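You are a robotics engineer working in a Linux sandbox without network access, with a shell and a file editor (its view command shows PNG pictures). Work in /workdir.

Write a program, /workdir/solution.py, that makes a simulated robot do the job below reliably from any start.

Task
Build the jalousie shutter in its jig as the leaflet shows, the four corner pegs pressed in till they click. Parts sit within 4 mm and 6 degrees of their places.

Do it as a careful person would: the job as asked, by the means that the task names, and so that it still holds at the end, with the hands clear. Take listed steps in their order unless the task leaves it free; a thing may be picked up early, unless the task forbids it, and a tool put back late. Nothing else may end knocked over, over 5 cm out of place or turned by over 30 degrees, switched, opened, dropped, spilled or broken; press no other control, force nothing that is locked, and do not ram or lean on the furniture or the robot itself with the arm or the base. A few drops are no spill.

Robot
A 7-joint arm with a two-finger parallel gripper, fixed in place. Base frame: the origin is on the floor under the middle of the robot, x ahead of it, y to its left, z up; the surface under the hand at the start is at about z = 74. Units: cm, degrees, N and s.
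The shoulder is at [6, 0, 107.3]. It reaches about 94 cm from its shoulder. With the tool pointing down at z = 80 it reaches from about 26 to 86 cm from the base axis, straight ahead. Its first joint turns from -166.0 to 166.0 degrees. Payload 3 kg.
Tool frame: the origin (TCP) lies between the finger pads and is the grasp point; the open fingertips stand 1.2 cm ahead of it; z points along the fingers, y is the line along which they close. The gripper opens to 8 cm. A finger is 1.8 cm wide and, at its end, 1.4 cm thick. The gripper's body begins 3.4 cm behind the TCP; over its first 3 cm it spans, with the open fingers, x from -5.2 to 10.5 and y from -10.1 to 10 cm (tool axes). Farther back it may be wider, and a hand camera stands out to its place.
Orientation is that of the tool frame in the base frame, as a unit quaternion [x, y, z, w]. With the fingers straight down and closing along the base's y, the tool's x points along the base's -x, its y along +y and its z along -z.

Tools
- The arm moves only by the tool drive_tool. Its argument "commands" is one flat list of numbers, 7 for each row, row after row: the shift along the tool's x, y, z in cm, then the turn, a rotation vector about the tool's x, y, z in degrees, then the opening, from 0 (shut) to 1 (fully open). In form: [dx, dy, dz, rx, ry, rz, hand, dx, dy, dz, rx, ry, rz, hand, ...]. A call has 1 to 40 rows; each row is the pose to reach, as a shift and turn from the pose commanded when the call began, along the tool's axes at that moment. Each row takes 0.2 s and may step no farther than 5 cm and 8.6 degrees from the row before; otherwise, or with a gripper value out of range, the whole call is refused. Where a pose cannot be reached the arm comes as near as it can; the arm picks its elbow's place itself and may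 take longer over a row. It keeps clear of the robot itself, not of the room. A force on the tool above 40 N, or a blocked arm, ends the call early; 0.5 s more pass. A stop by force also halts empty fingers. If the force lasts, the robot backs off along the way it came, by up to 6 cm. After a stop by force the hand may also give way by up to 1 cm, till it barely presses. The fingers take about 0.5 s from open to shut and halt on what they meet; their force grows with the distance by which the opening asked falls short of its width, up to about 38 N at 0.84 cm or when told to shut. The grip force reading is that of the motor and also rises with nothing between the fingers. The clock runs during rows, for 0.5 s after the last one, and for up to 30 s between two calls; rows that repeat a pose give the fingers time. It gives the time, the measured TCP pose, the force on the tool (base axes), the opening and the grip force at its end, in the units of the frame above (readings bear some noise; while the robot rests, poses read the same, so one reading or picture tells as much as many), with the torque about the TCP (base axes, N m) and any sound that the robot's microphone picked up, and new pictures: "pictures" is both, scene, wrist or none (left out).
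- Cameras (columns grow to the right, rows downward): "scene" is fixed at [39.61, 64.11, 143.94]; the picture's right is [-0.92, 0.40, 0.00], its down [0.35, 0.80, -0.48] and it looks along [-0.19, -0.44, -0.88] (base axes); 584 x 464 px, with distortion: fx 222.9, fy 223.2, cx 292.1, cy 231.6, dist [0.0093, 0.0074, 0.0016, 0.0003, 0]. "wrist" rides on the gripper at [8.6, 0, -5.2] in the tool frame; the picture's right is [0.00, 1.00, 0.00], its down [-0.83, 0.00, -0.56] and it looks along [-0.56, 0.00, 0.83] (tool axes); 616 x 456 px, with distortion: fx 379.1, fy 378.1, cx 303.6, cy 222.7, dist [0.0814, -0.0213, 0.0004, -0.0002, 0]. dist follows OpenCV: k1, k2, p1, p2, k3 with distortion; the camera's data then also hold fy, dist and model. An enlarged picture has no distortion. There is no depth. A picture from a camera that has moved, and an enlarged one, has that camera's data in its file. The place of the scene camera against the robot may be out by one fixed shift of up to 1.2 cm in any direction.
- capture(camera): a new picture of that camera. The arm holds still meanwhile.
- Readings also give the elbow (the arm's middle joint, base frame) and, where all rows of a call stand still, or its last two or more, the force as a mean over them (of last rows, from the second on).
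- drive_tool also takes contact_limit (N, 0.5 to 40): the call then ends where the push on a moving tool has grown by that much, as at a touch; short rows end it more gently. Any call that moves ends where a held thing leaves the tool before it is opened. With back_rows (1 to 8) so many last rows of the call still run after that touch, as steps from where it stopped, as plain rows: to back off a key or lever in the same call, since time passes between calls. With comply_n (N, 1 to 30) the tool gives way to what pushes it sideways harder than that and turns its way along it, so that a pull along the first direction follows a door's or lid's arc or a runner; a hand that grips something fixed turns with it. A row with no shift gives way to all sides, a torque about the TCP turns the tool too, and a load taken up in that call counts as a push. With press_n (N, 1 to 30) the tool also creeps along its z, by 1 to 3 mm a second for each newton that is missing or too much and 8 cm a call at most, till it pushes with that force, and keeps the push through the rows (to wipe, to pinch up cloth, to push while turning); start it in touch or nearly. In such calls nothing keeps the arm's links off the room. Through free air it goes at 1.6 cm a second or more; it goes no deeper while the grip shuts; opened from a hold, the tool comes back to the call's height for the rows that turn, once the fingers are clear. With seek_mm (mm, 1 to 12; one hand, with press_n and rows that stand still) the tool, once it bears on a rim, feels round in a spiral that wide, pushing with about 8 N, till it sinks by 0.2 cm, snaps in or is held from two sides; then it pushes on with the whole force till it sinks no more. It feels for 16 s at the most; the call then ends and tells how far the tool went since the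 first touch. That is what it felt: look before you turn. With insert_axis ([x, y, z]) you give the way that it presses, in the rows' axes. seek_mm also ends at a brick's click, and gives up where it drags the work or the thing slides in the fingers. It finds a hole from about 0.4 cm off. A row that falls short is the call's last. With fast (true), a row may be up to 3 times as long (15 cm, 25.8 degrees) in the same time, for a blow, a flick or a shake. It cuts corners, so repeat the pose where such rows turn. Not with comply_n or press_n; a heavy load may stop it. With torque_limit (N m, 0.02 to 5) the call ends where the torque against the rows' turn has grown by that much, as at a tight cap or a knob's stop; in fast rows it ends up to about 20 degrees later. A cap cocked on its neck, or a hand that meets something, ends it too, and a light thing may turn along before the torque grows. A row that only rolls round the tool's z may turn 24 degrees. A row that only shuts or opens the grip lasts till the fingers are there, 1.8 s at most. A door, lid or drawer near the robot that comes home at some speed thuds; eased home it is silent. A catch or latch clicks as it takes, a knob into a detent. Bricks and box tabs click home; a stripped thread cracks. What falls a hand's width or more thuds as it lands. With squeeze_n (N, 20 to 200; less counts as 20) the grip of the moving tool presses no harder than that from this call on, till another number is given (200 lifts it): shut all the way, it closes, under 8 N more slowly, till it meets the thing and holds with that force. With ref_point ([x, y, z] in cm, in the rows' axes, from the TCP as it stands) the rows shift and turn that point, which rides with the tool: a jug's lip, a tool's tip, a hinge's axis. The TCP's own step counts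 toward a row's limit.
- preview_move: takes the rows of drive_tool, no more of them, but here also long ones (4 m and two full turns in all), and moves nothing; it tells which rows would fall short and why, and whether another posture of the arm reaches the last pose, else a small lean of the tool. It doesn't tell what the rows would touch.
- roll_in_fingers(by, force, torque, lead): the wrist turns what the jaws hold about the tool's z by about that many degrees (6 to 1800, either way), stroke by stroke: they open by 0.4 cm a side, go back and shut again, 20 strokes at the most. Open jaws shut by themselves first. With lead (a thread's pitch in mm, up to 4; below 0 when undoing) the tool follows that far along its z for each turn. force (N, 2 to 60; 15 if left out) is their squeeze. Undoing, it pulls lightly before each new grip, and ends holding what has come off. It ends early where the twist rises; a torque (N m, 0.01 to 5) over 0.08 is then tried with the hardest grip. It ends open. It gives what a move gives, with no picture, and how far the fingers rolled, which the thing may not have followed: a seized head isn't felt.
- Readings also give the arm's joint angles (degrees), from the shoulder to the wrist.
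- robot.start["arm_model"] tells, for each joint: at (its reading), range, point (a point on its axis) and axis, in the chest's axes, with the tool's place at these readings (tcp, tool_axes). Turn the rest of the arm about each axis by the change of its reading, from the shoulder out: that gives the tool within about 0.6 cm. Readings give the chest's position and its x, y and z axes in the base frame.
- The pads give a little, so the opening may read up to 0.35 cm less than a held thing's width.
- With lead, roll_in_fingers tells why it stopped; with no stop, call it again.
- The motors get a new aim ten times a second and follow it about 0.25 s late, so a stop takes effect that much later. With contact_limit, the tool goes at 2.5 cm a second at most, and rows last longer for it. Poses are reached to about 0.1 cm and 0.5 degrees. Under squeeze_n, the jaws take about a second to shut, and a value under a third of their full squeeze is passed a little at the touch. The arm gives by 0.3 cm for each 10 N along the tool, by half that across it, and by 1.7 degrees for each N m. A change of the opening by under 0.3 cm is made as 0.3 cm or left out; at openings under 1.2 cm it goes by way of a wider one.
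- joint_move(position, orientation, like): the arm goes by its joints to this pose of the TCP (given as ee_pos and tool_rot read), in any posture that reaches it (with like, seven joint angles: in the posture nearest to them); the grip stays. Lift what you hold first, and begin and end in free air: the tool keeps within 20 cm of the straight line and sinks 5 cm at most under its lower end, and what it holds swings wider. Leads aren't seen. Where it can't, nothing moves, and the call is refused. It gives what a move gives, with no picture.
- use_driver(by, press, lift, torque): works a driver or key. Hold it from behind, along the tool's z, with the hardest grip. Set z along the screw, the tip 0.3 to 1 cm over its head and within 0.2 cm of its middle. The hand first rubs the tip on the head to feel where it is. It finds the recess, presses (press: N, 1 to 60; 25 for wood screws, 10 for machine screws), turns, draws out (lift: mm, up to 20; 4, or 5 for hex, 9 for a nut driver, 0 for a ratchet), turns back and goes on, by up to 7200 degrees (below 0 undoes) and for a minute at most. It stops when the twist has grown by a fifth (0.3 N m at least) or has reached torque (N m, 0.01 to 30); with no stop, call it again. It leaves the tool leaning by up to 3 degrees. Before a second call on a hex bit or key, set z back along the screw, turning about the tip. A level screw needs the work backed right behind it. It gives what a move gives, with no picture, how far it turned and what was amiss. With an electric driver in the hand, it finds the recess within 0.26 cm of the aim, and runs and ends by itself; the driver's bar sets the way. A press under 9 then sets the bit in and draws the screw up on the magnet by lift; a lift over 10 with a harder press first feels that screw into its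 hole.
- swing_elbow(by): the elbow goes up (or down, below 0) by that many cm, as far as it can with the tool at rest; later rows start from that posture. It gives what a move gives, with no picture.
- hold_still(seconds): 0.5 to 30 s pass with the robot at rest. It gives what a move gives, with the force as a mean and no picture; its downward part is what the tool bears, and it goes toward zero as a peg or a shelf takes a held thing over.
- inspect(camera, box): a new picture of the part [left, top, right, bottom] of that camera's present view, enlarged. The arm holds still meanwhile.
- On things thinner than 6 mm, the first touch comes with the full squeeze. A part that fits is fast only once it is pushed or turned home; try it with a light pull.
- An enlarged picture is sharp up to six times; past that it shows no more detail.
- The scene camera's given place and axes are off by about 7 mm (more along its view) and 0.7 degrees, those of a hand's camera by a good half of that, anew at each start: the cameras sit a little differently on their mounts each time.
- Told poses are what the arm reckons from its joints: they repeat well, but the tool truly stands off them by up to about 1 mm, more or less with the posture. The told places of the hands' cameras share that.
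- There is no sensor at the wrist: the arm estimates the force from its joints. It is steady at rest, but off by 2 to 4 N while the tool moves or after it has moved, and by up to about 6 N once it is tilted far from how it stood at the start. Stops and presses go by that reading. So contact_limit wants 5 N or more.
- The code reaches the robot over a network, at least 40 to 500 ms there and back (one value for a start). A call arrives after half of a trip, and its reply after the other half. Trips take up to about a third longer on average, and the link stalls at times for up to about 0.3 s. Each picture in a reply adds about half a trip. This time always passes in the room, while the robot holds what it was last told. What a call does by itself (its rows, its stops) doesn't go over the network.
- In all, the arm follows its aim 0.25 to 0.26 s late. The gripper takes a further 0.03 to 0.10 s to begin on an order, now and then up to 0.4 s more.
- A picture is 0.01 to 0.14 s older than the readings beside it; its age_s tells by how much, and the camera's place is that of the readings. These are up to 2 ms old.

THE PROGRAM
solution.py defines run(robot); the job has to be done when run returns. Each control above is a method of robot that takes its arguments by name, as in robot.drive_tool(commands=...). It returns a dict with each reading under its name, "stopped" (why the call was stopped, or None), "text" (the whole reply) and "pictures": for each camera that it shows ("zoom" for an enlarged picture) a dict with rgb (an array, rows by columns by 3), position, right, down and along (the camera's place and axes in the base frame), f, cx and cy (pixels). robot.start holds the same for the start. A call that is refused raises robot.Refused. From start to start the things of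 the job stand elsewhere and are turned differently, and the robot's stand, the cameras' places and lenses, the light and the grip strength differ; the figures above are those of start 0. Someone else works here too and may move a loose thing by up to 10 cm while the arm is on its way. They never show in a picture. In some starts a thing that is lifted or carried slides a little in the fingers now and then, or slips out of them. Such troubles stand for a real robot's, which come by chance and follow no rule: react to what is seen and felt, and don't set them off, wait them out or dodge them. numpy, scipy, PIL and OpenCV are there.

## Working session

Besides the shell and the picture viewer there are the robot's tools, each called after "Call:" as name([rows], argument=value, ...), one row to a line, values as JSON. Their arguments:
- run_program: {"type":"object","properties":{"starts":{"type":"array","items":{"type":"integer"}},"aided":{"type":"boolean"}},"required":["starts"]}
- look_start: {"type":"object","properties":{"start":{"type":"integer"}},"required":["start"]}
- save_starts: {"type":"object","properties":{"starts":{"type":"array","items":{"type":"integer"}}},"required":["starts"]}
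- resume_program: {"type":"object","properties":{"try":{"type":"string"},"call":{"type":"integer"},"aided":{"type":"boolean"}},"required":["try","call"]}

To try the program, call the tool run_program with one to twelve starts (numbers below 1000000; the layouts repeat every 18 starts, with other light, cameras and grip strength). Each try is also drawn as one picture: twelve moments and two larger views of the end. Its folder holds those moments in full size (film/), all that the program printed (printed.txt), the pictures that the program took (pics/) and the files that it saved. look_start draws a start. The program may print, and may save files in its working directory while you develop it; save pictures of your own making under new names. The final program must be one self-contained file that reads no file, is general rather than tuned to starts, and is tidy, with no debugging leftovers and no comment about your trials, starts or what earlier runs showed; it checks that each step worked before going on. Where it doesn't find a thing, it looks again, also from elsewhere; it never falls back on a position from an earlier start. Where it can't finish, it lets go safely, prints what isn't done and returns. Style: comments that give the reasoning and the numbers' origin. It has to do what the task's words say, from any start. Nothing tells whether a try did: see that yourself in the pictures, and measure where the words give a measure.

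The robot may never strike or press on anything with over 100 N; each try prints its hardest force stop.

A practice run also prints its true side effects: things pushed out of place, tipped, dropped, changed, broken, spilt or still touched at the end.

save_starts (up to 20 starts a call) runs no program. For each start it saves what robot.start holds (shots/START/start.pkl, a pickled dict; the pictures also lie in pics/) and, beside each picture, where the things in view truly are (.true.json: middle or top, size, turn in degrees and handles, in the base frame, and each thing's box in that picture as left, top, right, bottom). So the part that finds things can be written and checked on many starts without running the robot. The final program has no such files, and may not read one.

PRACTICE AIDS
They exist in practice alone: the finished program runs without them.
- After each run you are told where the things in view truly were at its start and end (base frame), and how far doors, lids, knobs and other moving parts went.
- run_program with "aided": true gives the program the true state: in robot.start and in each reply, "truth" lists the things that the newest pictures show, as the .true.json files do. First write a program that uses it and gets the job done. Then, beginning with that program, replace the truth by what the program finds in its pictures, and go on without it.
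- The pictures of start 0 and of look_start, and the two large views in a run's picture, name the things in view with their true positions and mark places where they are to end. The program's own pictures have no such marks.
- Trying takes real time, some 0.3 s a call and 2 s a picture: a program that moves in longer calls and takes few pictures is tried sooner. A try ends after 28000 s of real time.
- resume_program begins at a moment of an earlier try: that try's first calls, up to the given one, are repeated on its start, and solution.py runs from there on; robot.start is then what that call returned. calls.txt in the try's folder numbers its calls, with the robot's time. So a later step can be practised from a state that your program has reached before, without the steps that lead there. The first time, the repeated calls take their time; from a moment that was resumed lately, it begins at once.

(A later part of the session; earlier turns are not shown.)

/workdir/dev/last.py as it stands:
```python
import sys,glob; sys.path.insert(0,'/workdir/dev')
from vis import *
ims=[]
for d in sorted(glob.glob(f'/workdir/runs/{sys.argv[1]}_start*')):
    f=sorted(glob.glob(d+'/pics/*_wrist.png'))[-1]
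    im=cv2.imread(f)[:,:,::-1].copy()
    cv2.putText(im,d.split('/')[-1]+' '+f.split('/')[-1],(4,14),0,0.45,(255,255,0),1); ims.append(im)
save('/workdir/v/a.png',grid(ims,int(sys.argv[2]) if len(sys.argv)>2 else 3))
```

Call:
run_program(starts=[1309,27418,50321,73906,118244,250013,333337,408850,561122,690045,777781,912346])

```text
start 1309: the program ran to its end; ended at 708 s after 259 calls; force stops 0; side effects: none; picture: runs/052_start1309/film.png
truly, at the start (base frame, cm): short blue rail middle [44.0, 23.0, 75.9], turned 46.0 degrees; slotted blue stile middle [23.9, 67.9, 75.9], turned 51.0 degrees; dark blue cover strip middle [14.9, 78.5, 74.5], turned 46.0 degrees; short blue rail middle [61.0, 21.0, 75.9], turned 40.0 degrees; slotted blue stile middle [17.0, 73.4, 75.9], turned 44.0 degrees; dark blue cover strip middle [6.3, 82.2, 74.5], turned 54.0 degrees; white slat middle [65.5, 46.1, 76.7], turned -45.0 degrees; white slat middle [67.2, 44.4, 76.7], turned -45.0 degrees; white slat middle [68.9, 42.7, 76.7], turned -45.0 degrees; white slat middle [70.6, 41.0, 76.7], turned -45.0 degrees; white slat middle [72.3, 39.3, 76.7], turned -45.0 degrees; white slat middle [73.9, 37.6, 76.7], turned -45.0 degrees; white slat middle [75.6, 35.9, 76.7], turned -45.0 degrees; white slat middle [77.3, 34.2, 76.7], turned -45.0 degrees; white slat middle [79.0, 32.5, 76.7], turned -45.0 degrees; corner peg middle [21.8, 48.9, 77.3], turned -53.0 degrees
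truly, at the end (base frame, cm): short blue rail middle [51.9, 44.3, 76.8], turned -45.0 degrees; slotted blue stile middle [35.0, 49.1, 76.8], turned -45.0 degrees; dark blue cover strip middle [47.1, 61.2, 79.2], turned 135.0 degrees; short blue rail middle [30.2, 66.0, 76.8], turned -45.0 degrees; slotted blue stile middle [47.1, 61.3, 76.8], turned -45.0 degrees; dark blue cover strip middle [35.0, 49.0, 79.2], turned 135.0 degrees; white slat middle [33.4, 62.8, 76.9], turned -45.0 degrees; white slat middle [35.3, 60.9, 76.9], turned -45.0 degrees; white slat middle [37.2, 59.0, 76.9], turned -45.0 degrees; white slat middle [39.2, 57.1, 76.9], turned -45.0 degrees; white slat middle [41.0, 55.2, 76.9], turned -45.0 degrees; white slat middle [43.0, 53.3, 76.9], turned -45.0 degrees; white slat middle [44.8, 51.3, 76.9], turned -45.0 degrees; white slat middle [46.8, 49.5, 76.9], turned -45.0 degrees; white slat middle [48.7, 47.5, 76.9], turned -45.0 degrees; corner peg middle [45.8, 38.2, 78.1], turned -91.0 degrees
Looking again, as a rail slipped out of the fingers.
The shutter is built and its four pegs are home.

start 27418: the program ran to its end; ended at 693 s after 249 calls; force stops 0; side effects: none; picture: runs/052_start27418/film.png
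truly, at the start (base frame, cm): short blue rail middle [50.9, -22.5, 75.9], turned 1.0 degrees; slotted blue stile middle [69.9, 33.4, 75.9], turned -1.0 degrees; dark blue cover strip middle [64.0, 45.7, 74.5], turned -2.0 degrees; short blue rail middle [57.3, -21.6, 75.9], turned -4.0 degrees; slotted blue stile middle [67.3, 40.1, 75.9], turned 0.0 degrees; dark blue cover strip middle [69.9, 56.4, 74.5], turned -16.0 degrees; white slat middle [69.2, -13.5, 76.7], turned -84.0 degrees; white slat middle [69.5, -15.9, 76.7], turned -84.0 degrees; white slat middle [69.7, -18.3, 76.7], turned -84.0 degrees; white slat middle [69.9, -20.7, 76.7], turned -84.0 degrees; white slat middle [70.2, -23.1, 76.7], turned -84.0 degrees; white slat middle [70.4, -25.5, 76.7], turned -84.0 degrees; white slat middle [70.6, -27.9, 76.7], turned -84.0 degrees; white slat middle [70.9, -30.3, 76.7], turned -84.0 degrees; white slat middle [71.1, -32.6, 76.7], turned -84.0 degrees; corner peg middle [49.2, 14.3, 77.3], turned -81.0 degrees
truly, at the end (base frame, cm): short blue rail middle [68.0, -5.4, 76.8], turned -90.0 degrees; slotted blue stile middle [59.4, 10.0, 76.8], turned -90.0 degrees; dark blue cover strip middle [76.6, 10.0, 79.2], turned 90.0 degrees; short blue rail middle [68.0, 25.3, 76.8], turned -90.0 degrees; slotted blue stile middle [76.6, 10.0, 76.8], turned -90.0 degrees; dark blue cover strip middle [59.4, 9.9, 79.2], turned 90.0 degrees; white slat middle [68.0, 20.8, 76.9], turned -90.0 degrees; white slat middle [68.0, 18.1, 76.9], turned -90.0 degrees; white slat middle [68.0, 15.4, 76.9], turned -90.0 degrees; white slat middle [68.0, 12.7, 76.9], turned -90.0 degrees; white slat middle [67.9, 10.0, 76.9], turned -90.0 degrees; white slat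 middle [68.1, 7.3, 76.9], turned -90.0 degrees; white slat middle [68.0, 4.6, 76.9], turned -90.0 degrees; white slat middle [68.0, 1.9, 76.9], turned -90.0 degrees; white slat middle [68.0, -0.8, 76.9], turned -90.0 degrees; corner peg middle [76.6, 25.3, 78.1], turned -90.0 degrees
The shutter is built and its four pegs are home.

start 50321: the program ran to its end; ended at 686 s after 250 calls; force stops 0; side effects: none; picture: runs/052_start50321/film.png
truly, at the start (base frame, cm): short blue rail middle [51.9, 16.2, 75.9], turned 41.0 degrees; slotted blue stile middle [20.7, 68.0, 75.9], turned 50.0 degrees; dark blue cover strip middle [11.5, 77.2, 74.5], turned 45.0 degrees; short blue rail middle [57.5, 19.3, 75.9], turned 42.0 degrees; slotted blue stile middle [18.8, 76.2, 75.9], turned 47.0 degrees; dark blue cover strip middle [5.1, 82.2, 74.5], turned 41.0 degrees; white slat middle [65.8, 41.7, 76.7], turned -68.0 degrees; white slat middle [66.7, 39.5, 76.7], turned -68.0 degrees; white slat middle [67.6, 37.3, 76.7], turned -68.0 degrees; white slat middle [68.5, 35.1, 76.7], turned -68.0 degrees; white slat middle [69.4, 32.9, 76.7], turned -68.0 degrees; white slat middle [70.3, 30.6, 76.7], turned -68.0 degrees; white slat middle [71.2, 28.4, 76.7], turned -68.0 degrees; white slat middle [72.1, 26.2, 76.7], turned -68.0 degrees; white slat middle [73.1, 24.0, 76.7], turned -68.0 degrees; corner peg middle [16.1, 51.0, 77.3], turned -28.0 degrees
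truly, at the end (base frame, cm): short blue rail middle [51.8, 44.4, 76.8], turned -45.0 degrees; slotted blue stile middle [35.0, 49.0, 76.8], turned -45.0 degrees; dark blue cover strip middle [47.1, 61.3, 79.2], turned 135.0 degrees; short blue rail middle [30.2, 66.0, 76.8], turned -45.0 degrees; slotted blue stile middle [47.1, 61.3, 76.8], turned -45.0 degrees; dark blue cover strip middle [35.0, 49.1, 79.2], turned 135.0 degrees; white slat middle [33.4, 62.8, 76.9], turned -45.0 degrees; white slat middle [35.3, 60.9, 76.9], turned -45.0 degrees; white slat middle [37.2, 59.0, 76.9], turned -45.0 degrees; white slat middle [39.2, 57.2, 76.9], turned -45.0 degrees; white slat middle [41.0, 55.2, 76.9], turned -45.0 degrees; white slat middle [42.9, 53.3, 76.9], turned -45.0 degrees; white slat middle [44.9, 51.4, 76.9], turned -45.0 degrees; white slat middle [46.8, 49.5, 76.9], turned -45.0 degrees; white slat middle [48.6, 47.5, 76.9], turned -45.0 degrees; corner peg middle [45.8, 38.2, 78.1], turned -45.0 degrees
The shutter is built and its four pegs are home.

start 73906: the program ran to its end; ended at 782 s after 266 calls; force stops 0; side effects: none; picture: runs/052_start73906/film.png
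truly, at the start (base frame, cm): short blue rail middle [45.1, 24.0, 75.9], turned 47.0 degrees; slotted blue stile middle [25.9, 70.0, 75.9], turned 39.0 degrees; dark blue cover strip middle [15.1, 79.6, 74.5], turned 45.0 degrees; short blue rail middle [55.8, 23.6, 75.9], turned 47.0 degrees; slotted blue stile middle [18.6, 75.3, 75.9], turned 49.0 degrees; dark blue cover strip middle [5.9, 83.5, 74.5], turned 44.0 degrees; white slat middle [70.0, 43.7, 76.7], turned -85.0 degrees; white slat middle [70.2, 41.3, 76.7], turned -85.0 degrees; white slat middle [70.5, 38.9, 76.7], turned -85.0 degrees; white slat middle [70.7, 36.5, 76.7], turned -85.0 degrees; white slat middle [70.9, 34.1, 76.7], turned -85.0 degrees; white slat middle [71.1, 31.7, 76.7], turned -85.0 degrees; white slat middle [71.4, 29.3, 76.7], turned -85.0 degrees; white slat middle [71.6, 27.0, 76.7], turned -85.0 degrees; white slat middle [71.8, 24.6, 76.7], turned -85.0 degrees; corner peg middle [28.2, 47.2, 77.3], turned -51.0 degrees
truly, at the end (base frame, cm): short blue rail middle [30.2, 66.0, 76.8], turned -45.0 degrees; slotted blue stile middle [35.0, 49.1, 76.8], turned -45.0 degrees; dark blue cover strip middle [47.2, 61.2, 79.2], turned 135.0 degrees; short blue rail middle [51.9, 44.4, 76.8], turned -45.0 degrees; slotted blue stile middle [47.1, 61.2, 76.8], turned -45.0 degrees; dark blue cover strip middle [35.0, 49.1, 79.2], turned 135.0 degrees; white slat middle [33.4, 62.9, 76.9], turned -45.0 degrees; white slat middle [35.3, 60.9, 76.9], turned -45.0 degrees; white slat middle [37.1, 58.9, 76.9], turned -45.0 degrees; white slat middle [39.1, 57.1, 76.9], turned -45.0 degrees; white slat middle [41.0, 55.2, 76.9], turned -45.0 degrees; white slat middle [42.9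, 53.3, 76.9], turned -45.0 degrees; white slat middle [44.9, 51.4, 76.9], turned -45.0 degrees; white slat middle [46.8, 49.5, 76.9], turned -45.0 degrees; white slat middle [48.7, 47.5, 76.9], turned -45.0 degrees; corner peg middle [36.3, 72.0, 78.1], turned -44.0 degrees
Looking again, as the arm refused a move (row 1 steps farther than a row can; nothing moved).
The shutter is built and its four pegs are home.

start 118244: the program ran to its end; ended at 830 s after 299 calls; force stops 0; side effects: none; picture: runs/052_start118244/film.png
truly, at the start (base frame, cm): short blue rail middle [53.7, 17.0, 75.9], turned 49.0 degrees; slotted blue stile middle [21.9, 66.8, 75.9], turned 39.0 degrees; dark blue cover strip middle [18.1, 83.9, 74.5], turned 46.0 degrees; short blue rail middle [55.5, 28.7, 75.9], turned 59.0 degrees; slotted blue stile middle [17.0, 73.7, 75.9], turned 43.0 degrees; dark blue cover strip middle [11.7, 84.2, 74.5], turned 45.0 degrees; white slat middle [72.1, 46.9, 76.7], turned -77.0 degrees; white slat middle [72.6, 44.5, 76.7], turned -77.0 degrees; white slat middle [73.2, 42.2, 76.7], turned -77.0 degrees; white slat middle [73.7, 39.9, 76.7], turned -77.0 degrees; white slat middle [74.3, 37.5, 76.7], turned -77.0 degrees; white slat middle [74.8, 35.2, 76.7], turned -77.0 degrees; white slat middle [75.4, 32.9, 76.7], turned -77.0 degrees; white slat middle [75.9, 30.5, 76.7], turned -77.0 degrees; white slat middle [76.5, 28.2, 76.7], turned -77.0 degrees; corner peg middle [25.3, 45.5, 77.3], turned -48.0 degrees
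truly, at the end (base frame, cm): short blue rail middle [51.8, 44.4, 76.8], turned -45.0 degrees; slotted blue stile middle [34.9, 49.1, 76.8], turned -45.0 degrees; dark blue cover strip middle [47.1, 61.3, 79.2], turned 135.0 degrees; short blue rail middle [30.1, 66.0, 76.8], turned -45.0 degrees; slotted blue stile middle [47.1, 61.2, 76.8], turned -45.0 degrees; dark blue cover strip middle [34.9, 49.1, 79.2], turned 135.0 degrees; white slat middle [33.4, 62.8, 76.9], turned -45.0 degrees; white slat middle [35.2, 60.9, 76.9], turned -45.0 degrees; white slat middle [37.2, 59.0, 76.9], turned -45.0 degrees; white slat middle [39.0, 57.0, 76.9], turned -45.0 degrees; white slat middle [40.9, 55.1, 76.9], turned -45.0 degrees; white slat middle [42.9, 53.3, 76.9], turned -45.0 degrees; white slat middle [44.8, 51.3, 76.9], turned -45.0 degrees; white slat middle [46.8, 49.5, 76.9], turned -45.0 degrees; white slat middle [48.7, 47.6, 76.9], turned -45.0 degrees; corner peg middle [36.2, 72.1, 78.1], turned -45.0 degrees
Looking again, as a slat slipped out of the fingers.
Looking again, as the slat does not go into its slots.
Looking again, as a cover strip slipped out of the fingers.
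The shutter is built and its four pegs are home.

start 250013: the program ran to its end; ended at 714 s after 251 calls; force stops 0; side effects: none; picture: runs/052_start250013/film.png
truly, at the start (base frame, cm): short blue rail middle [51.9, 16.1, 75.9], turned 41.0 degrees; slotted blue stile middle [20.7, 68.0, 75.9], turned 50.0 degrees; dark blue cover strip middle [11.6, 77.2, 74.5], turned 45.0 degrees; short blue rail middle [57.5, 19.3, 75.9], turned 42.0 degrees; slotted blue stile middle [18.9, 76.2, 75.9], turned 47.0 degrees; dark blue cover strip middle [5.1, 82.2, 74.5], turned 41.0 degrees; white slat middle [65.8, 41.7, 76.7], turned -68.0 degrees; white slat middle [66.7, 39.5, 76.7], turned -68.0 degrees; white slat middle [67.6, 37.3, 76.7], turned -68.0 degrees; white slat middle [68.5, 35.1, 76.7], turned -68.0 degrees; white slat middle [69.4, 32.8, 76.7], turned -68.0 degrees; white slat middle [70.3, 30.6, 76.7], turned -68.0 degrees; white slat middle [71.3, 28.4, 76.7], turned -68.0 degrees; white slat middle [72.2, 26.2, 76.7], turned -68.0 degrees; white slat middle [73.1, 23.9, 76.7], turned -68.0 degrees; corner peg middle [16.1, 51.0, 77.3], turned -28.0 degrees
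truly, at the end (base frame, cm): short blue rail middle [51.9, 44.4, 76.8], turned -45.0 degrees; slotted blue stile middle [34.9, 49.1, 76.8], turned -45.0 degrees; dark blue cover strip middle [47.1, 61.3, 79.2], turned 135.0 degrees; short blue rail middle [30.2, 66.0, 76.8], turned -45.0 degrees; slotted blue stile middle [47.1, 61.3, 76.8], turned -45.0 degrees; dark blue cover strip middle [35.0, 49.1, 79.2], turned 135.0 degrees; white slat middle [33.4, 62.9, 76.9], turned -45.0 degrees; white slat middle [35.3, 60.9, 76.9], turned -45.0 degrees; white slat middle [37.2, 59.0, 76.9], turned -45.0 degrees; white slat middle [39.1, 57.1, 76.9], turned -45.0 degrees; white slat middle [41.0, 55.2, 76.9], turned -45.0 degrees; white slat middle [42.9, 53.3, 76.9], turned -45.0 degrees; white slat middle [44.8, 51.3, 76.9], turned -45.0 degrees; white slat middle [46.8, 49.6, 76.9], turned -45.0 degrees; white slat middle [48.7, 47.6, 76.9], turned -45.0 degrees; corner peg middle [45.8, 38.3, 78.1], turned -46.0 degrees
Looking again, as the stile is no longer where it was.
The shutter is built and its four pegs are home.

start 333337: the program ran to its end; ended at 825 s after 286 calls; force stops 0; side effects: none; picture: runs/052_start333337/film.png
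truly, at the start (base frame, cm): short blue rail middle [44.0, 23.0, 75.9], turned 46.0 degrees; slotted blue stile middle [23.9, 67.9, 75.9], turned 51.0 degrees; dark blue cover strip middle [14.9, 78.5, 74.5], turned 46.0 degrees; short blue rail middle [61.0, 21.0, 75.9], turned 40.0 degrees; slotted blue stile middle [17.0, 73.4, 75.9], turned 44.0 degrees; dark blue cover strip middle [6.3, 82.2, 74.5], turned 54.0 degrees; white slat middle [65.5, 46.1, 76.7], turned -45.0 degrees; white slat middle [67.2, 44.4, 76.7], turned -45.0 degrees; white slat middle [68.9, 42.7, 76.7], turned -45.0 degrees; white slat middle [70.6, 41.0, 76.7], turned -45.0 degrees; white slat middle [72.3, 39.3, 76.7], turned -45.0 degrees; white slat middle [73.9, 37.6, 76.7], turned -45.0 degrees; white slat middle [75.6, 35.9, 76.7], turned -45.0 degrees; white slat middle [77.3, 34.2, 76.7], turned -45.0 degrees; white slat middle [79.0, 32.5, 76.7], turned -45.0 degrees; corner peg middle [21.8, 48.9, 77.3], turned -53.0 degrees
truly, at the end (base frame, cm): short blue rail middle [51.9, 44.3, 76.8], turned -45.0 degrees; slotted blue stile middle [35.0, 49.0, 76.8], turned -45.0 degrees; dark blue cover strip middle [47.2, 61.2, 79.2], turned 135.0 degrees; short blue rail middle [30.3, 66.0, 76.8], turned -45.0 degrees; slotted blue stile middle [47.2, 61.2, 76.8], turned -45.0 degrees; dark blue cover strip middle [35.0, 49.1, 79.2], turned 135.0 degrees; white slat middle [33.4, 62.8, 76.9], turned -45.0 degrees; white slat middle [35.4, 60.9, 76.9], turned -45.0 degrees; white slat middle [37.2, 58.9, 76.9], turned -45.0 degrees; white slat middle [39.2, 57.1, 76.9], turned -45.0 degrees; white slat middle [41.1, 55.2, 76.9], turned -45.0 degrees; white slat middle [43.0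, 53.2, 76.9], turned -45.0 degrees; white slat middle [44.9, 51.3, 76.9], turned -45.0 degrees; white slat middle [46.8, 49.4, 76.9], turned -45.0 degrees; white slat middle [48.7, 47.5, 76.9], turned -45.0 degrees; corner peg middle [45.9, 38.3, 78.1], turned -91.0 degrees
Looking again, as a rail slipped out of the fingers.
Looking again, as a rail slipped out of the fingers.
Looking again, as a cover strip slipped out of the fingers.
Looking again, as a cover strip slipped out of the fingers.
Looking again, as the peg is no longer where it was.
The shutter is built and its four pegs are home.

start 408850: the program ran to its end; ended at 756 s after 251 calls; force stops 0; side effects: none; picture: runs/052_start408850/film.png
truly, at the start (base frame, cm): short blue rail middle [45.1, 24.0, 75.9], turned 47.0 degrees; slotted blue stile middle [25.9, 70.1, 75.9], turned 39.0 degrees; dark blue cover strip middle [15.1, 79.6, 74.5], turned 45.0 degrees; short blue rail middle [55.8, 23.6, 75.9], turned 47.0 degrees; slotted blue stile middle [18.6, 75.3, 75.9], turned 49.0 degrees; dark blue cover strip middle [5.8, 83.5, 74.5], turned 44.0 degrees; white slat middle [70.0, 43.7, 76.7], turned -84.0 degrees; white slat middle [70.2, 41.3, 76.7], turned -84.0 degrees; white slat middle [70.4, 38.9, 76.7], turned -84.0 degrees; white slat middle [70.7, 36.5, 76.7], turned -84.0 degrees; white slat middle [70.9, 34.1, 76.7], turned -84.0 degrees; white slat middle [71.1, 31.8, 76.7], turned -84.0 degrees; white slat middle [71.4, 29.4, 76.7], turned -84.0 degrees; white slat middle [71.6, 27.0, 76.7], turned -84.0 degrees; white slat middle [71.8, 24.6, 76.7], turned -84.0 degrees; corner peg middle [28.2, 47.2, 77.3], turned -51.0 degrees
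truly, at the end (base frame, cm): short blue rail middle [30.2, 66.0, 76.8], turned -45.0 degrees; slotted blue stile middle [34.9, 49.1, 76.8], turned -45.0 degrees; dark blue cover strip middle [47.1, 61.3, 79.2], turned 135.0 degrees; short blue rail middle [51.8, 44.4, 76.8], turned -45.0 degrees; slotted blue stile middle [47.1, 61.3, 76.8], turned -45.0 degrees; dark blue cover strip middle [35.0, 49.1, 79.2], turned 135.0 degrees; white slat middle [33.4, 62.8, 76.9], turned -45.0 degrees; white slat middle [35.3, 60.9, 76.9], turned -45.0 degrees; white slat middle [37.2, 59.0, 76.9], turned -45.0 degrees; white slat middle [39.1, 57.1, 76.9], turned -45.0 degrees; white slat middle [41.0, 55.2, 76.9], turned -45.0 degrees; white slat middle [42.9, 53.3, 76.9], turned -45.0 degrees; white slat middle [44.8, 51.4, 76.9], turned -45.0 degrees; white slat middle [46.8, 49.5, 76.9], turned -45.0 degrees; white slat middle [48.6, 47.6, 76.9], turned -45.0 degrees; corner peg middle [36.2, 72.1, 78.1], turned -44.0 degrees
Looking again, as the rail is no longer where it was.
The shutter is built and its four pegs are home.

start 561122: the program ran to its end; ended at 833 s after 260 calls; force stops 0; side effects: none; picture: runs/052_start561122/film.png
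truly, at the start (base frame, cm): short blue rail middle [49.5, 18.8, 75.9], turned 48.0 degrees; slotted blue stile middle [26.4, 72.2, 75.9], turned 39.0 degrees; dark blue cover strip middle [16.8, 82.2, 74.5], turned 44.0 degrees; short blue rail middle [61.6, 21.7, 75.9], turned 46.0 degrees; slotted blue stile middle [16.4, 74.0, 75.9], turned 44.0 degrees; dark blue cover strip middle [8.3, 82.6, 74.5], turned 46.0 degrees; white slat middle [60.6, 43.7, 76.7], turned -44.0 degrees; white slat middle [62.4, 42.0, 76.7], turned -44.0 degrees; white slat middle [64.1, 40.3, 76.7], turned -44.0 degrees; white slat middle [65.8, 38.6, 76.7], turned -44.0 degrees; white slat middle [67.5, 37.0, 76.7], turned -44.0 degrees; white slat middle [69.2, 35.3, 76.7], turned -44.0 degrees; white slat middle [70.9, 33.6, 76.7], turned -44.0 degrees; white slat middle [72.7, 31.9, 76.7], turned -44.0 degrees; white slat middle [74.4, 30.3, 76.7], turned -44.0 degrees; corner peg middle [17.6, 51.0, 77.3], turned -39.0 degrees
truly, at the end (base frame, cm): short blue rail middle [30.2, 66.0, 76.8], turned -45.0 degrees; dark blue cover strip middle [47.1, 61.3, 79.2], turned 135.0 degrees; short blue rail middle [51.8, 44.3, 76.8], turned -45.0 degrees; slotted blue stile middle [47.1, 61.3, 76.8], turned -45.0 degrees; dark blue cover strip middle [35.0, 49.1, 79.2], turned 135.0 degrees; white slat middle [33.4, 62.8, 76.9], turned -45.0 degrees; white slat middle [35.3, 61.0, 76.9], turned -45.0 degrees; white slat middle [37.2, 59.0, 76.9], turned -45.0 degrees; white slat middle [39.1, 57.1, 76.9], turned -45.0 degrees; white slat middle [41.0, 55.2, 76.9], turned -45.0 degrees; white slat middle [42.9, 53.3, 76.9], turned -45.0 degrees; white slat middle [44.9, 51.4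, 76.9], turned -45.0 degrees; white slat middle [46.7, 49.4, 76.9], turned -45.0 degrees; white slat middle [48.7, 47.6, 76.9], turned -45.0 degrees; corner peg middle [45.8, 38.3, 78.1], turned -88.0 degrees; corner peg middle [24.1, 59.9, 78.1], turned -45.0 degrees
Looking again, as the fingers did not get round the cover strip.
The shutter is built and its four pegs are home.

start 690045: the program ran to its end; ended at 697 s after 250 calls; force stops 0; side effects: none; picture: runs/052_start690045/film.png
truly, at the start (base frame, cm): short blue rail middle [44.5, 26.2, 75.9], turned 51.0 degrees; slotted blue stile middle [22.7, 67.8, 75.9], turned 44.0 degrees; dark blue cover strip middle [15.7, 80.5, 74.5], turned 43.0 degrees; short blue rail middle [58.4, 25.9, 75.9], turned 43.0 degrees; slotted blue stile middle [17.0, 71.3, 75.9], turned 48.0 degrees; dark blue cover strip middle [6.2, 83.2, 74.5], turned 36.0 degrees; white slat middle [61.7, 39.4, 76.7], turned -12.0 degrees; white slat middle [64.1, 38.9, 76.7], turned -12.0 degrees; white slat middle [66.4, 38.4, 76.7], turned -12.0 degrees; white slat middle [68.8, 38.0, 76.7], turned -12.0 degrees; white slat middle [71.1, 37.5, 76.7], turned -12.0 degrees; white slat middle [73.5, 37.0, 76.7], turned -12.0 degrees; white slat middle [75.8, 36.5, 76.7], turned -12.0 degrees; white slat middle [78.2, 36.0, 76.7], turned -12.0 degrees; white slat middle [80.5, 35.6, 76.7], turned -12.0 degrees; corner peg middle [22.2, 54.2, 77.3], turned -56.0 degrees
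truly, at the end (base frame, cm): short blue rail middle [30.3, 66.0, 76.8], turned -45.0 degrees; slotted blue stile middle [35.0, 49.1, 76.8], turned -45.0 degrees; dark blue cover strip middle [47.1, 61.3, 79.2], turned 135.0 degrees; short blue rail middle [51.9, 44.4, 76.8], turned -45.0 degrees; slotted blue stile middle [47.1, 61.3, 76.8], turned -45.0 degrees; dark blue cover strip middle [35.0, 49.1, 79.2], turned 135.0 degrees; white slat middle [33.5, 62.9, 76.9], turned -45.0 degrees; white slat middle [35.3, 60.9, 76.9], turned -45.0 degrees; white slat middle [37.3, 59.1, 76.9], turned -45.0 degrees; white slat middle [39.2, 57.2, 76.9], turned -45.0 degrees; white slat middle [41.1, 55.2, 76.9], turned -45.0 degrees; white slat middle [42.9, 53.2, 76.9], turned -45.0 degrees; white slat middle [44.9, 51.4, 76.9], turned -45.0 degrees; white slat middle [46.8, 49.5, 76.9], turned -45.0 degrees; white slat middle [48.6, 47.5, 76.9], turned -45.0 degrees; corner peg middle [45.9, 38.3, 78.1], turned -90.0 degrees
The shutter is built and its four pegs are home.

start 777781: the program ran to its end; ended at 884 s after 267 calls; force stops 0; side effects: none; picture: runs/052_start777781/film.png
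truly, at the start (base frame, cm): short blue rail middle [49.0, 21.2, 75.9], turned 35.0 degrees; slotted blue stile middle [22.7, 68.3, 75.9], turned 51.0 degrees; dark blue cover strip middle [16.5, 80.7, 74.5], turned 45.0 degrees; short blue rail middle [58.6, 27.2, 75.9], turned 40.0 degrees; slotted blue stile middle [16.7, 72.4, 75.9], turned 46.0 degrees; dark blue cover strip middle [5.9, 83.8, 74.5], turned 52.0 degrees; white slat middle [65.2, 38.8, 76.7], turned -45.0 degrees; white slat middle [66.9, 37.1, 76.7], turned -45.0 degrees; white slat middle [68.6, 35.4, 76.7], turned -45.0 degrees; white slat middle [70.3, 33.7, 76.7], turned -45.0 degrees; white slat middle [72.0, 32.0, 76.7], turned -45.0 degrees; white slat middle [73.7, 30.3, 76.7], turned -45.0 degrees; white slat middle [75.4, 28.6, 76.7], turned -45.0 degrees; white slat middle [77.1, 26.9, 76.7], turned -45.0 degrees; white slat middle [78.8, 25.2, 76.7], turned -45.0 degrees; corner peg middle [22.8, 53.6, 77.3], turned -52.0 degrees
truly, at the end (base frame, cm): short blue rail middle [51.9, 44.3, 76.8], turned -45.0 degrees; dark blue cover strip middle [47.1, 61.3, 79.2], turned 135.0 degrees; short blue rail middle [30.2, 66.0, 76.8], turned -45.0 degrees; slotted blue stile middle [47.1, 61.3, 76.8], turned -45.0 degrees; dark blue cover strip middle [35.0, 49.0, 79.2], turned 135.0 degrees; white slat middle [33.4, 62.8, 76.9], turned -45.0 degrees; white slat middle [35.3, 60.9, 76.9], turned -45.0 degrees; white slat middle [37.2, 59.0, 76.9], turned -45.0 degrees; white slat middle [39.2, 57.1, 76.9], turned -45.0 degrees; white slat middle [41.0, 55.1, 76.9], turned -45.0 degrees; white slat middle [42.9, 53.2, 76.9], turned -45.0 degrees; white slat middle [44.8, 51.3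, 76.9], turned -45.0 degrees; white slat middle [46.8, 49.5, 76.9], turned -45.0 degrees; white slat middle [48.7, 47.6, 76.9], turned -45.0 degrees; corner peg middle [45.8, 38.2, 78.1], turned -94.0 degrees; corner peg middle [24.2, 59.8, 78.1], turned -44.0 degrees
Looking again, as a rail slipped out of the fingers.
Looking again, as a rail slipped out of the fingers.
Looking again, as the rail is no longer where it was.
The shutter is built and its four pegs are home.

start 912346: the program ran to its end; ended at 771 s after 260 calls; force stops 0; side effects: none; picture: runs/052_start912346/film.png
truly, at the start (base frame, cm): short blue rail middle [45.1, 24.0, 75.9], turned 47.0 degrees; slotted blue stile middle [25.9, 70.0, 75.9], turned 39.0 degrees; dark blue cover strip middle [15.1, 79.6, 74.5], turned 45.0 degrees; short blue rail middle [55.8, 23.6, 75.9], turned 47.0 degrees; slotted blue stile middle [18.6, 75.3, 75.9], turned 49.0 degrees; dark blue cover strip middle [5.9, 83.5, 74.5], turned 44.0 degrees; white slat middle [70.0, 43.7, 76.7], turned -85.0 degrees; white slat middle [70.2, 41.3, 76.7], turned -85.0 degrees; white slat middle [70.5, 38.9, 76.7], turned -85.0 degrees; white slat middle [70.7, 36.5, 76.7], turned -85.0 degrees; white slat middle [70.9, 34.1, 76.7], turned -85.0 degrees; white slat middle [71.1, 31.7, 76.7], turned -85.0 degrees; white slat middle [71.4, 29.3, 76.7], turned -85.0 degrees; white slat middle [71.6, 27.0, 76.7], turned -85.0 degrees; white slat middle [71.8, 24.6, 76.7], turned -85.0 degrees; corner peg middle [28.2, 47.2, 77.3], turned -51.0 degrees
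truly, at the end (base frame, cm): short blue rail middle [30.2, 66.0, 76.8], turned -45.0 degrees; slotted blue stile middle [35.0, 49.1, 76.8], turned -45.0 degrees; dark blue cover strip middle [47.1, 61.3, 79.2], turned 135.0 degrees; short blue rail middle [51.8, 44.4, 76.8], turned -45.0 degrees; slotted blue stile middle [47.1, 61.3, 76.8], turned -45.0 degrees; dark blue cover strip middle [35.0, 49.1, 79.2], turned 135.0 degrees; white slat middle [33.4, 62.9, 76.9], turned -45.0 degrees; white slat middle [35.4, 61.0, 76.9], turned -45.0 degrees; white slat middle [37.3, 59.1, 76.9], turned -45.0 degrees; white slat middle [39.2, 57.2, 76.9], turned -45.0 degrees; white slat middle [41.1, 55.3, 76.9], turned -45.0 degrees; white slat middle [42.9, 53.3, 76.9], turned -45.0 degrees; white slat middle [44.9, 51.4, 76.9], turned -45.0 degrees; white slat middle [46.7, 49.4, 76.9], turned -45.0 degrees; white slat middle [48.7, 47.6, 76.9], turned -45.0 degrees; corner peg middle [36.3, 72.1, 78.1], turned -44.0 degrees
Looking again, as a rail slipped out of the fingers.
Looking again, as the stile is no longer where it was.
The shutter is built and its four pegs are home.
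```

```bash
cd /workdir && python3 dev/last.py 052 4 && python3 -c "
import cv2; im=cv2.imread('v/a.png'); cv2.imwrite('v/a.png',cv2.resize(im,None,fx=0.72,fy=0.72,interpolation=cv2.INTER_AREA))"; grep -n -i "refus" runs/052_start73906/calls.txt; grep -v "drive_tool$" runs/052_start73906/calls.txt | head -30; grep -n "^class Arm" solution.py; awk '/^class Arm/,/^# ------/' solution.py | head -270
```

```text
7 25.9 s joint_move
191 612.1 s joint_move
201 636.5 s capture
219 678.1 s capture
237 718.5 s capture
255 758.0 s capture
794:class Arm:
class Arm:
    def __init__(self, robot):
        self.robot, self.reply = robot, robot.start
        self.shoulder = np.add(robot.start['chest position'], (6.0, 0.0, 0.0))
        self.home, self.aim, self.asked = self.pose, self.pose, FULL_OPENING
        self.load = None                 # the held part, in the tool's frame
        self.let_go = None               # the part that last left the fingers, where it did so
        self.mount = np.eye(4)           # the hand camera's true pose against its told one
        self.camera_shifts = []

    @property
    def pose(self):
        pose = shift(*self.reply['ee_pos'])
        pose[:3, :3] = Rotation.from_quat(self.reply['tool_rot']).as_matrix()
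        return pose

    def twist(self, pose):
        """About what the last joint reads at this pose; its range is -209 to 119."""
        return wrap(bearing(pose[:3, 3] - self.shoulder) - tilt_and_heading(pose)[1], -225)

    def strain(self, pose):
        """Grows as the wrist nears its limits at this pose, with the elbow on top; endless out of reach."""
        # By the arm's model the last joint lies 20.7 behind the TCP and 8.8 beside the wrist's centre, and the
        # elbow is 39.3 from that and 32.7 from the shoulder. The given reach puts these 28 to 71.5 apart.
        flange = pose[:3, 3] - 20.7 * pose[:3, 2] - self.shoulder
        out, up = norm(flange[:2]) - 8.8, flange[2]
        stretch = np.hypot(out, up)
        if not (28 < stretch < 71.5 and -190 < self.twist(pose) < 106):
            return np.inf
        bend = np.arccos((stretch ** 2 + 39.3 ** 2 - 32.7 ** 2) / (2 * 39.3 * stretch))
        pitch = np.degrees(np.arctan2(out, up) + bend) + 12        # the fifth joint's axis is 12 off that line
        hand = (turn(y=-pitch) @ turn(z=-bearing(flange)) @ pose)[:3, :3]        # against the forearm, which is z
        fifth, sixth = bearing(hand[:, 2]), np.degrees(np.arccos(hand[2, 2]))
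        seventh = wrap(bearing(-hand[2] * (1, -1, 0)), self.twist(pose) - 180)
        # A straight wrist flips over at the least sideways move.
        excess = max(0, abs(seventh + 42) - 148, abs(fifth) - 90, 3 * (10 - sixth), 36 * (stretch - 69))
        return abs(seventh + 30) / 60 + excess / 6

    def reaches(self, pose):
        return self.strain(pose) < 8

    def drive(self, poses, **options):
        """Runs through the poses, one a row. Tells whether it got there without a stop."""
        rows = [np.r_[offset(self.aim, pose), self.asked / FULL_OPENING] for pose in poses]
        try:
            self.reply = self.robot.drive_tool(commands=np.ravel(rows).tolist(), **options)
        except self.robot.Refused as refusal:
            raise Mishap(f'the arm refused a move ({refusal})') from refusal
        # Rows count from the commanded pose, which isn't told. It is tracked, and pulled toward the
        # noisier reading a little at a time; after a stop only the reading is left.
        miss = offset(poses[-1], self.pose)
        followed = not self.reply['stopped'] and norm(miss[:3]) < 0.2 and norm(miss[3:]) < 0.8
        self.aim = poses[-1] @ from_six(0.3 * miss) if followed else self.pose
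        if self.load and (self.reply['opening'] < 0.15 or 'left the tool' in (self.reply['stopped'] or '')):
            self.unload()
            raise Mishap(f'a {self.let_go.shape.name} slipped out of the fingers')
        return not self.reply['stopped'] and norm(miss[:3]) < 1.0 and norm(miss[3:]) < 2.0

    def path(self, start, end, step):
        """Rows from start to end that ease in and out and turn the way the last joint allows."""
        first, last = (np.r_[tilt_and_heading(pose)[0], bearing(pose[:3, 3] - self.shoulder) - self.twist(pose)]
                       for pose in (start, end))
        count = int(1.3 * max(norm(end[:3, 3] - start[:3, 3]) / step, norm(last - first) / 7.5)) + 1
        poses = []
        for k in range(1, count + 1):
            share = k / count - 0.3 * np.sin(2 * np.pi * k / count) / (2 * np.pi)
            attitude = first + share * (last - first)
            pose = turn(*attitude[:3]) @ facing_down(attitude[3])
            pose[:3, 3] = start[:3, 3] + share * (end[:3, 3] - start[:3, 3])
            poses.append(pose)
        return poses

    def move(self, *stations, step=4.0, picture=False, exact=False, **options):
        """Goes straight from station to station, with a row's rest at each as the arm lags."""
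        poses = []
        for start, end in zip((self.aim, *stations), stations):
            poses += self.path(start, end, step) + [end]
        if exact:
            # The arm drops the last 0.7 mm and 0.35 degrees of a move that fades out, so end briskly.
            poses[-1:] = [raised(stations[-1], 0.3) @ turn(z=1.5)] * 2 + [stations[-1]] * 2
        if picture:
            poses.append(stations[-1])
        while poses:
            # A call holds 40 rows, and its turns are only unambiguous up to half a turn.
            count = next((k for k, pose in enumerate(poses[:40]) if norm(offset(self.aim, pose)[3:]) > 160), 40)
            rows, poses = poses[:count], poses[count:]
            if not self.drive(rows, **options, **({'pictures': 'wrist'} if picture and not poses else {})):
                return False
        return True

    def over(self, pose, floor):
        """The pose, raised as far as it takes to keep the hand and its load above floor."""
        points = np.vstack([hand_points(self.asked)] + ([self.load.corners] if self.load else []))
        return raised(pose, max(0.0, floor - apply(pose, points)[:, 2].min()))

    def travel(self, goal, floor, *vias, **options):
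        """Goes to the goal by way of the vias, keeping above floor except for straight up and down."""
        stations = [self.over(pose, floor) for pose in (self.aim, *vias, goal)]
        if stations[0][2, 3] < self.aim[2, 3] + 0.1:
            del stations[0]
        if stations[-1][2, 3] < goal[2, 3] + 0.1:
            del stations[-1]
        if not self.move(*stations, goal, **options):
            raise Mishap('the arm did not get to where it was sent')

    def feel(self, goal, limit=8.0):
        """Creeps to the goal till something is touched. Gives how far short of it the tool stands."""
        way = goal[:3, 3] - self.aim[:3, 3]
        short = np.inf
        # The force reading wanders by 2 to 4 while the arm moves, so a touch counts once it comes again.
        for _ in range(3):
            arrived = self.move(goal, step=0.5, contact_limit=limit)
            before, short = short, (goal[:3, 3] - self.pose[:3, 3]) @ way / norm(way)
            if arrived or not 0.15 < short < before - 0.15:
                break
        return short

    def straighten(self, floor):
        """Puts the elbow back on top; it wanders aside over many moves, and that costs reach."""
        if abs(self.reply['joint angles'][2]) < 30:
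            return
        # On a move by the joints the tool may sink by 5, and the ends of its load by more.
        goal = self.over(self.aim, floor + (10 if self.load else 5))
        if goal[2, 3] > self.aim[2, 3]:
            self.move(goal)
        if goal[2, 3] < self.pose[2, 3] + 3:
            angles, twist = self.reply['joint angles'], np.clip(self.twist(goal), -170, 80)
            like = [bearing(goal[:3, 3] - self.shoulder), 20, 0, angles[3], 0, 60, twist]
            attitude = Rotation.from_matrix(facing_down(like[0] - twist)[:3, :3]).as_quat().tolist()
            with contextlib.suppress(self.robot.Refused):
                self.reply = self.robot.joint_move(position=goal[:3, 3].tolist(), orientation=attitude, like=like)
                self.aim = self.pose

    def set_opening(self, opening):
        self.unload()
        self.asked = opening
        self.drive([self.aim] * 2)
        return self.reply['opening']

    def unload(self):
        if self.load:
            self.load, self.let_go = None, Thing(self.load.shape, self.pose @ self.load.pose)

    def withdraw(self, distance, **options):
        self.move(shift(*(distance * way_out(self.aim))) @ self.aim, step=1.5, **options)

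    def press(self, poses, force, **options):
        """Runs through the poses while it bears straight down with this force."""
        self.drive(poses, press_n=force, insert_axis=(-self.aim[2, :3]).tolist(), **options)

    def wiggle(self, goal, radius, force, **options):
        """Bears down while it circles twice over the goal, so that a part which stands on a rim slips in."""
        level = at_height(goal, self.aim[2, 3])
        circle = [shift(*apply(turn(z=angle), radius * X)) @ level for angle in range(0, 721, 45)]
        self.press(circle + [level] * 3, force, **options)

    def view(self):
        """The hand camera's picture of this moment."""
        pictures = self.reply.get('pictures') or {}
        if 'wrist' not in pictures:
            pictures = self.robot.capture(camera='wrist')['pictures']
        picture = pictures['wrist']
        # The camera's told place is steadier than the tool's reading, but has one shift against it.
        self.camera_shifts.append(picture['position'] - (self.pose @ CAMERA)[:3, 3])
        view = View({**picture, 'position': picture['position'] - np.median(self.camera_shifts, axis=0)}, self.mount)
        view.tool, view.opening = view.told @ inv(CAMERA), self.reply['opening']
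        if norm(self.aim - view.tool) < 0.2:
            self.aim = self.aim @ from_six(0.6 * offset(self.aim, view.tool))
        return view


# ---------------------------------------------------------------------------------------------
```

View /workdir/v/a.png

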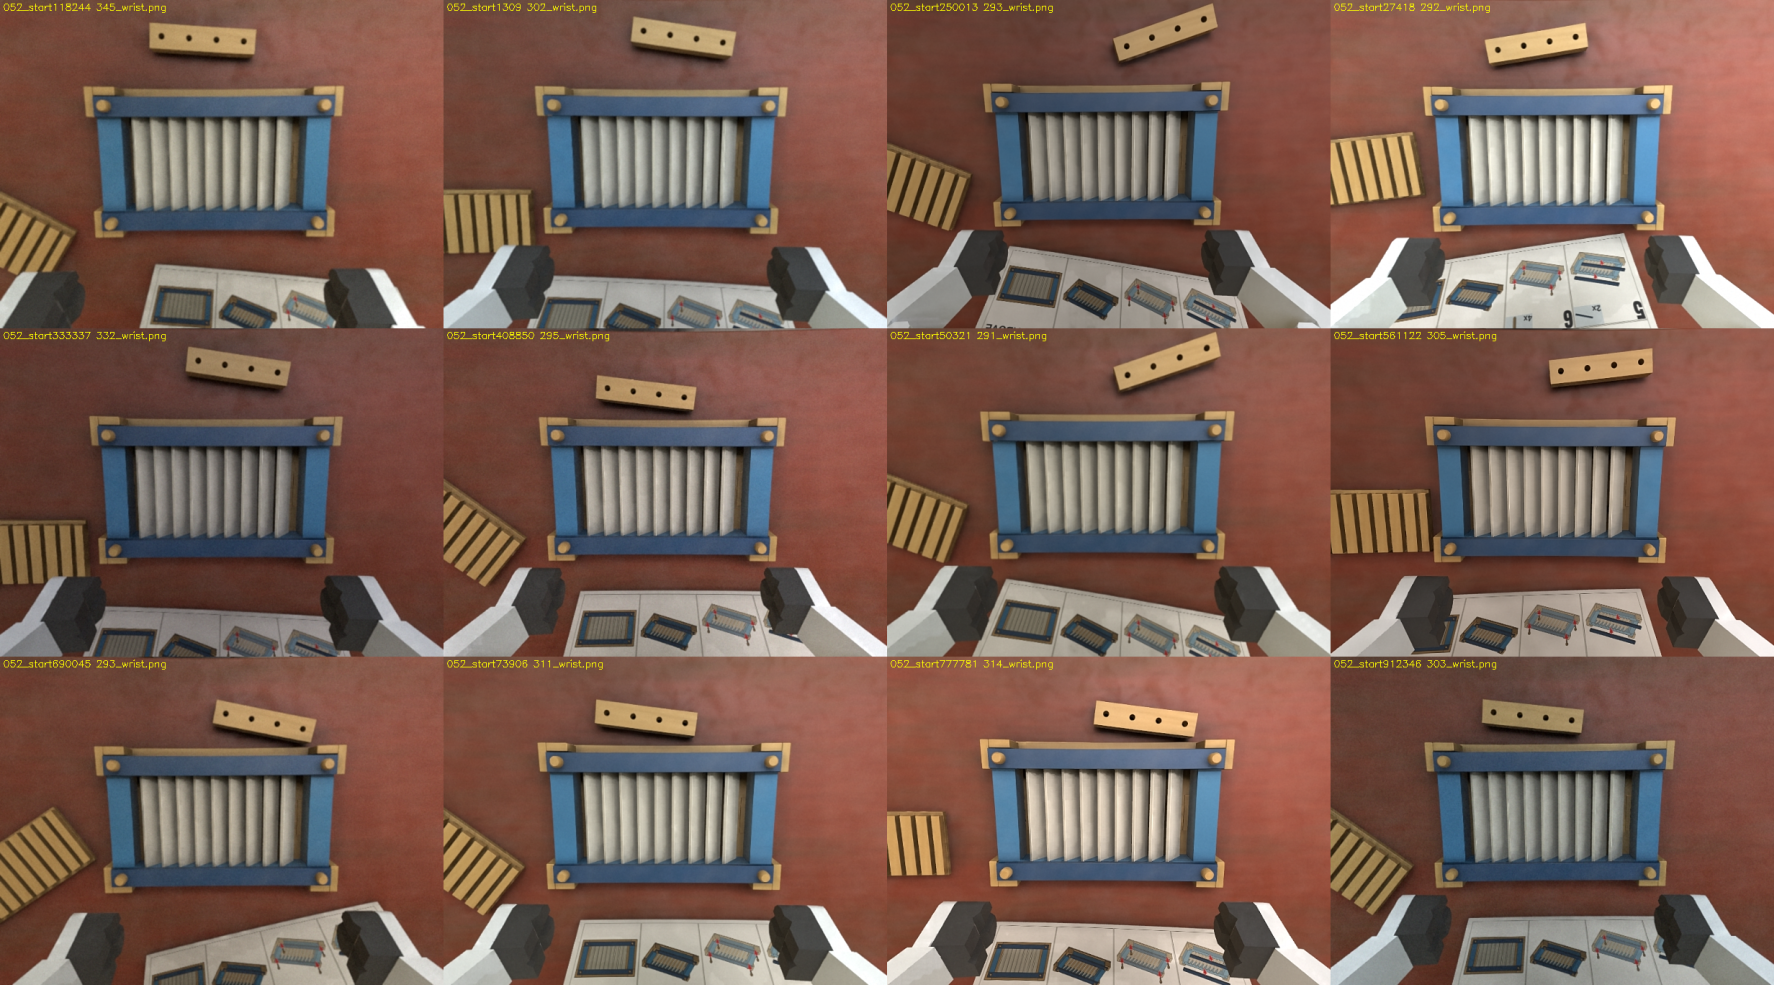

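```bash
cd /workdir && grep -n "arm.drive(\|arm.press(\|self.drive(\|self.press(" solution.py | cut -c1-170; for s in 73906 408850; do ls runs/052_start$s/pics | grep wrist.png | tr '\n' ' ' | sed 's/_wrist.png//g'; echo; echo; done; python3 - <<'E'
import re
for s in (73906,408850):
    L=[l.split() for l in open(f'/workdir/runs/052_start{s}/calls.txt')]
    L=[l for l in L if l[0].isdigit()]
    t=[float(l[1]) for l in L]
    print(s,' '.join(f'{l[0]}:{b-a:.1f}' for l,a,b in zip(L[1:],t,t[1:]) if 150<int(l[0])<205))
E
```

```text
880:            if not self.drive(rows, **options, **({'pictures': 'wrist'} if picture and not poses else {})):
930:        self.drive([self.aim] * 2)
942:        self.drive(poses, press_n=force, insert_axis=(-self.aim[2, :3]).tolist(), **options)
948:        self.press(circle + [level] * 3, force, **options)
1463:                arm.drive([tool] * 2)
1495:            arm.press([shift(*(share * jig[:3, :3] @ step)) @ arm.aim for share in shares], 15.0)
1532:            arm.drive([shift(*(share * ahead)) @ start] * 2)
1647:        arm.drive(rows[:39] + rows[-1:], contact_limit=20, pictures='wrist')
1741:                arm.press([arm.aim] * 8, 10, seek_mm=4)
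000 001 002 004 005 007 008 011 013 019 020 022 023 026 034 036 042 043 045 046 052 053 058 060 061 063 067 070 075 076 077 079 082 084 089 090 091 093 096 097 102 103 105 106 109 110 115 116 117 119 122 123 128 129 130 131 135 136 141 142 143 144 147 149 153 154 155 157 160 161 165 167 168 169 172 173 178 179 180 181 184 185 190 191 192 193 196 198 202 203 204 205 209 210 214 215 216 218 221 222 226 227 229 230 233 235 239 240 242 245 253 254 259 260 261 264 272 273 278 279 280 283 291 292 297 298 299 302 310 311 

000 001 002 004 005 007 009 011 012 018 019 021 022 028 029 031 033 039 040 042 043 047 050 055 056 058 059 063 064 069 071 072 074 077 079 084 085 086 087 091 092 097 098 099 101 104 105 110 111 112 114 117 118 123 124 125 127 130 131 136 137 138 139 143 144 148 149 151 152 155 156 161 162 163 164 167 168 173 174 175 176 179 181 185 186 187 188 192 193 197 198 200 201 204 206 211 212 213 214 217 218 223 224 225 228 237 238 242 243 244 247 256 257 261 262 263 267 275 276 280 281 282 286 294 295 

73906 151:2.5 152:4.6 153:3.0 154:2.8 155:1.6 156:1.5 157:3.3 158:4.9 159:1.9 160:3.0 161:1.3 162:2.5 163:4.6 164:2.8 165:2.6 166:1.6 167:1.6 168:2.9 169:5.7 170:1.9 171:4.2 172:1.3 173:3.0 174:7.5 175:3.2 176:6.0 177:1.6 178:1.5 179:3.3 180:6.3 181:1.9 182:4.2 183:1.3 184:3.0 185:7.5 186:3.2 187:6.0 188:1.5 189:1.6 190:3.3 191:2.5 192:4.5 193:2.0 194:2.7 195:1.4 196:2.5 197:4.3 198:2.4 199:2.0 200:2.3 201:0.3 202:2.0 203:1.7 204:1.8
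408850 151:2.6 152:1.7 153:1.6 154:3.0 155:5.8 156:2.0 157:4.2 158:1.4 159:3.1 160:7.2 161:3.5 162:6.4 163:1.6 164:1.6 165:3.5 166:2.2 167:6.1 168:2.1 169:4.2 170:1.4 171:3.1 172:7.7 173:3.5 174:6.1 175:1.7 176:1.5 177:3.4 178:4.8 179:2.1 180:2.8 181:1.4 182:2.6 183:4.4 184:2.5 185:2.0 186:2.5 187:0.3 188:1.6 189:1.8 190:1.8 191:2.6 192:1.5 193:4.8 194:1.6 195:1.6 196:4.4 197:2.1 198:2.8 199:1.4 200:2.7 201:4.6 202:2.5 203:2.2 204:2.4
```

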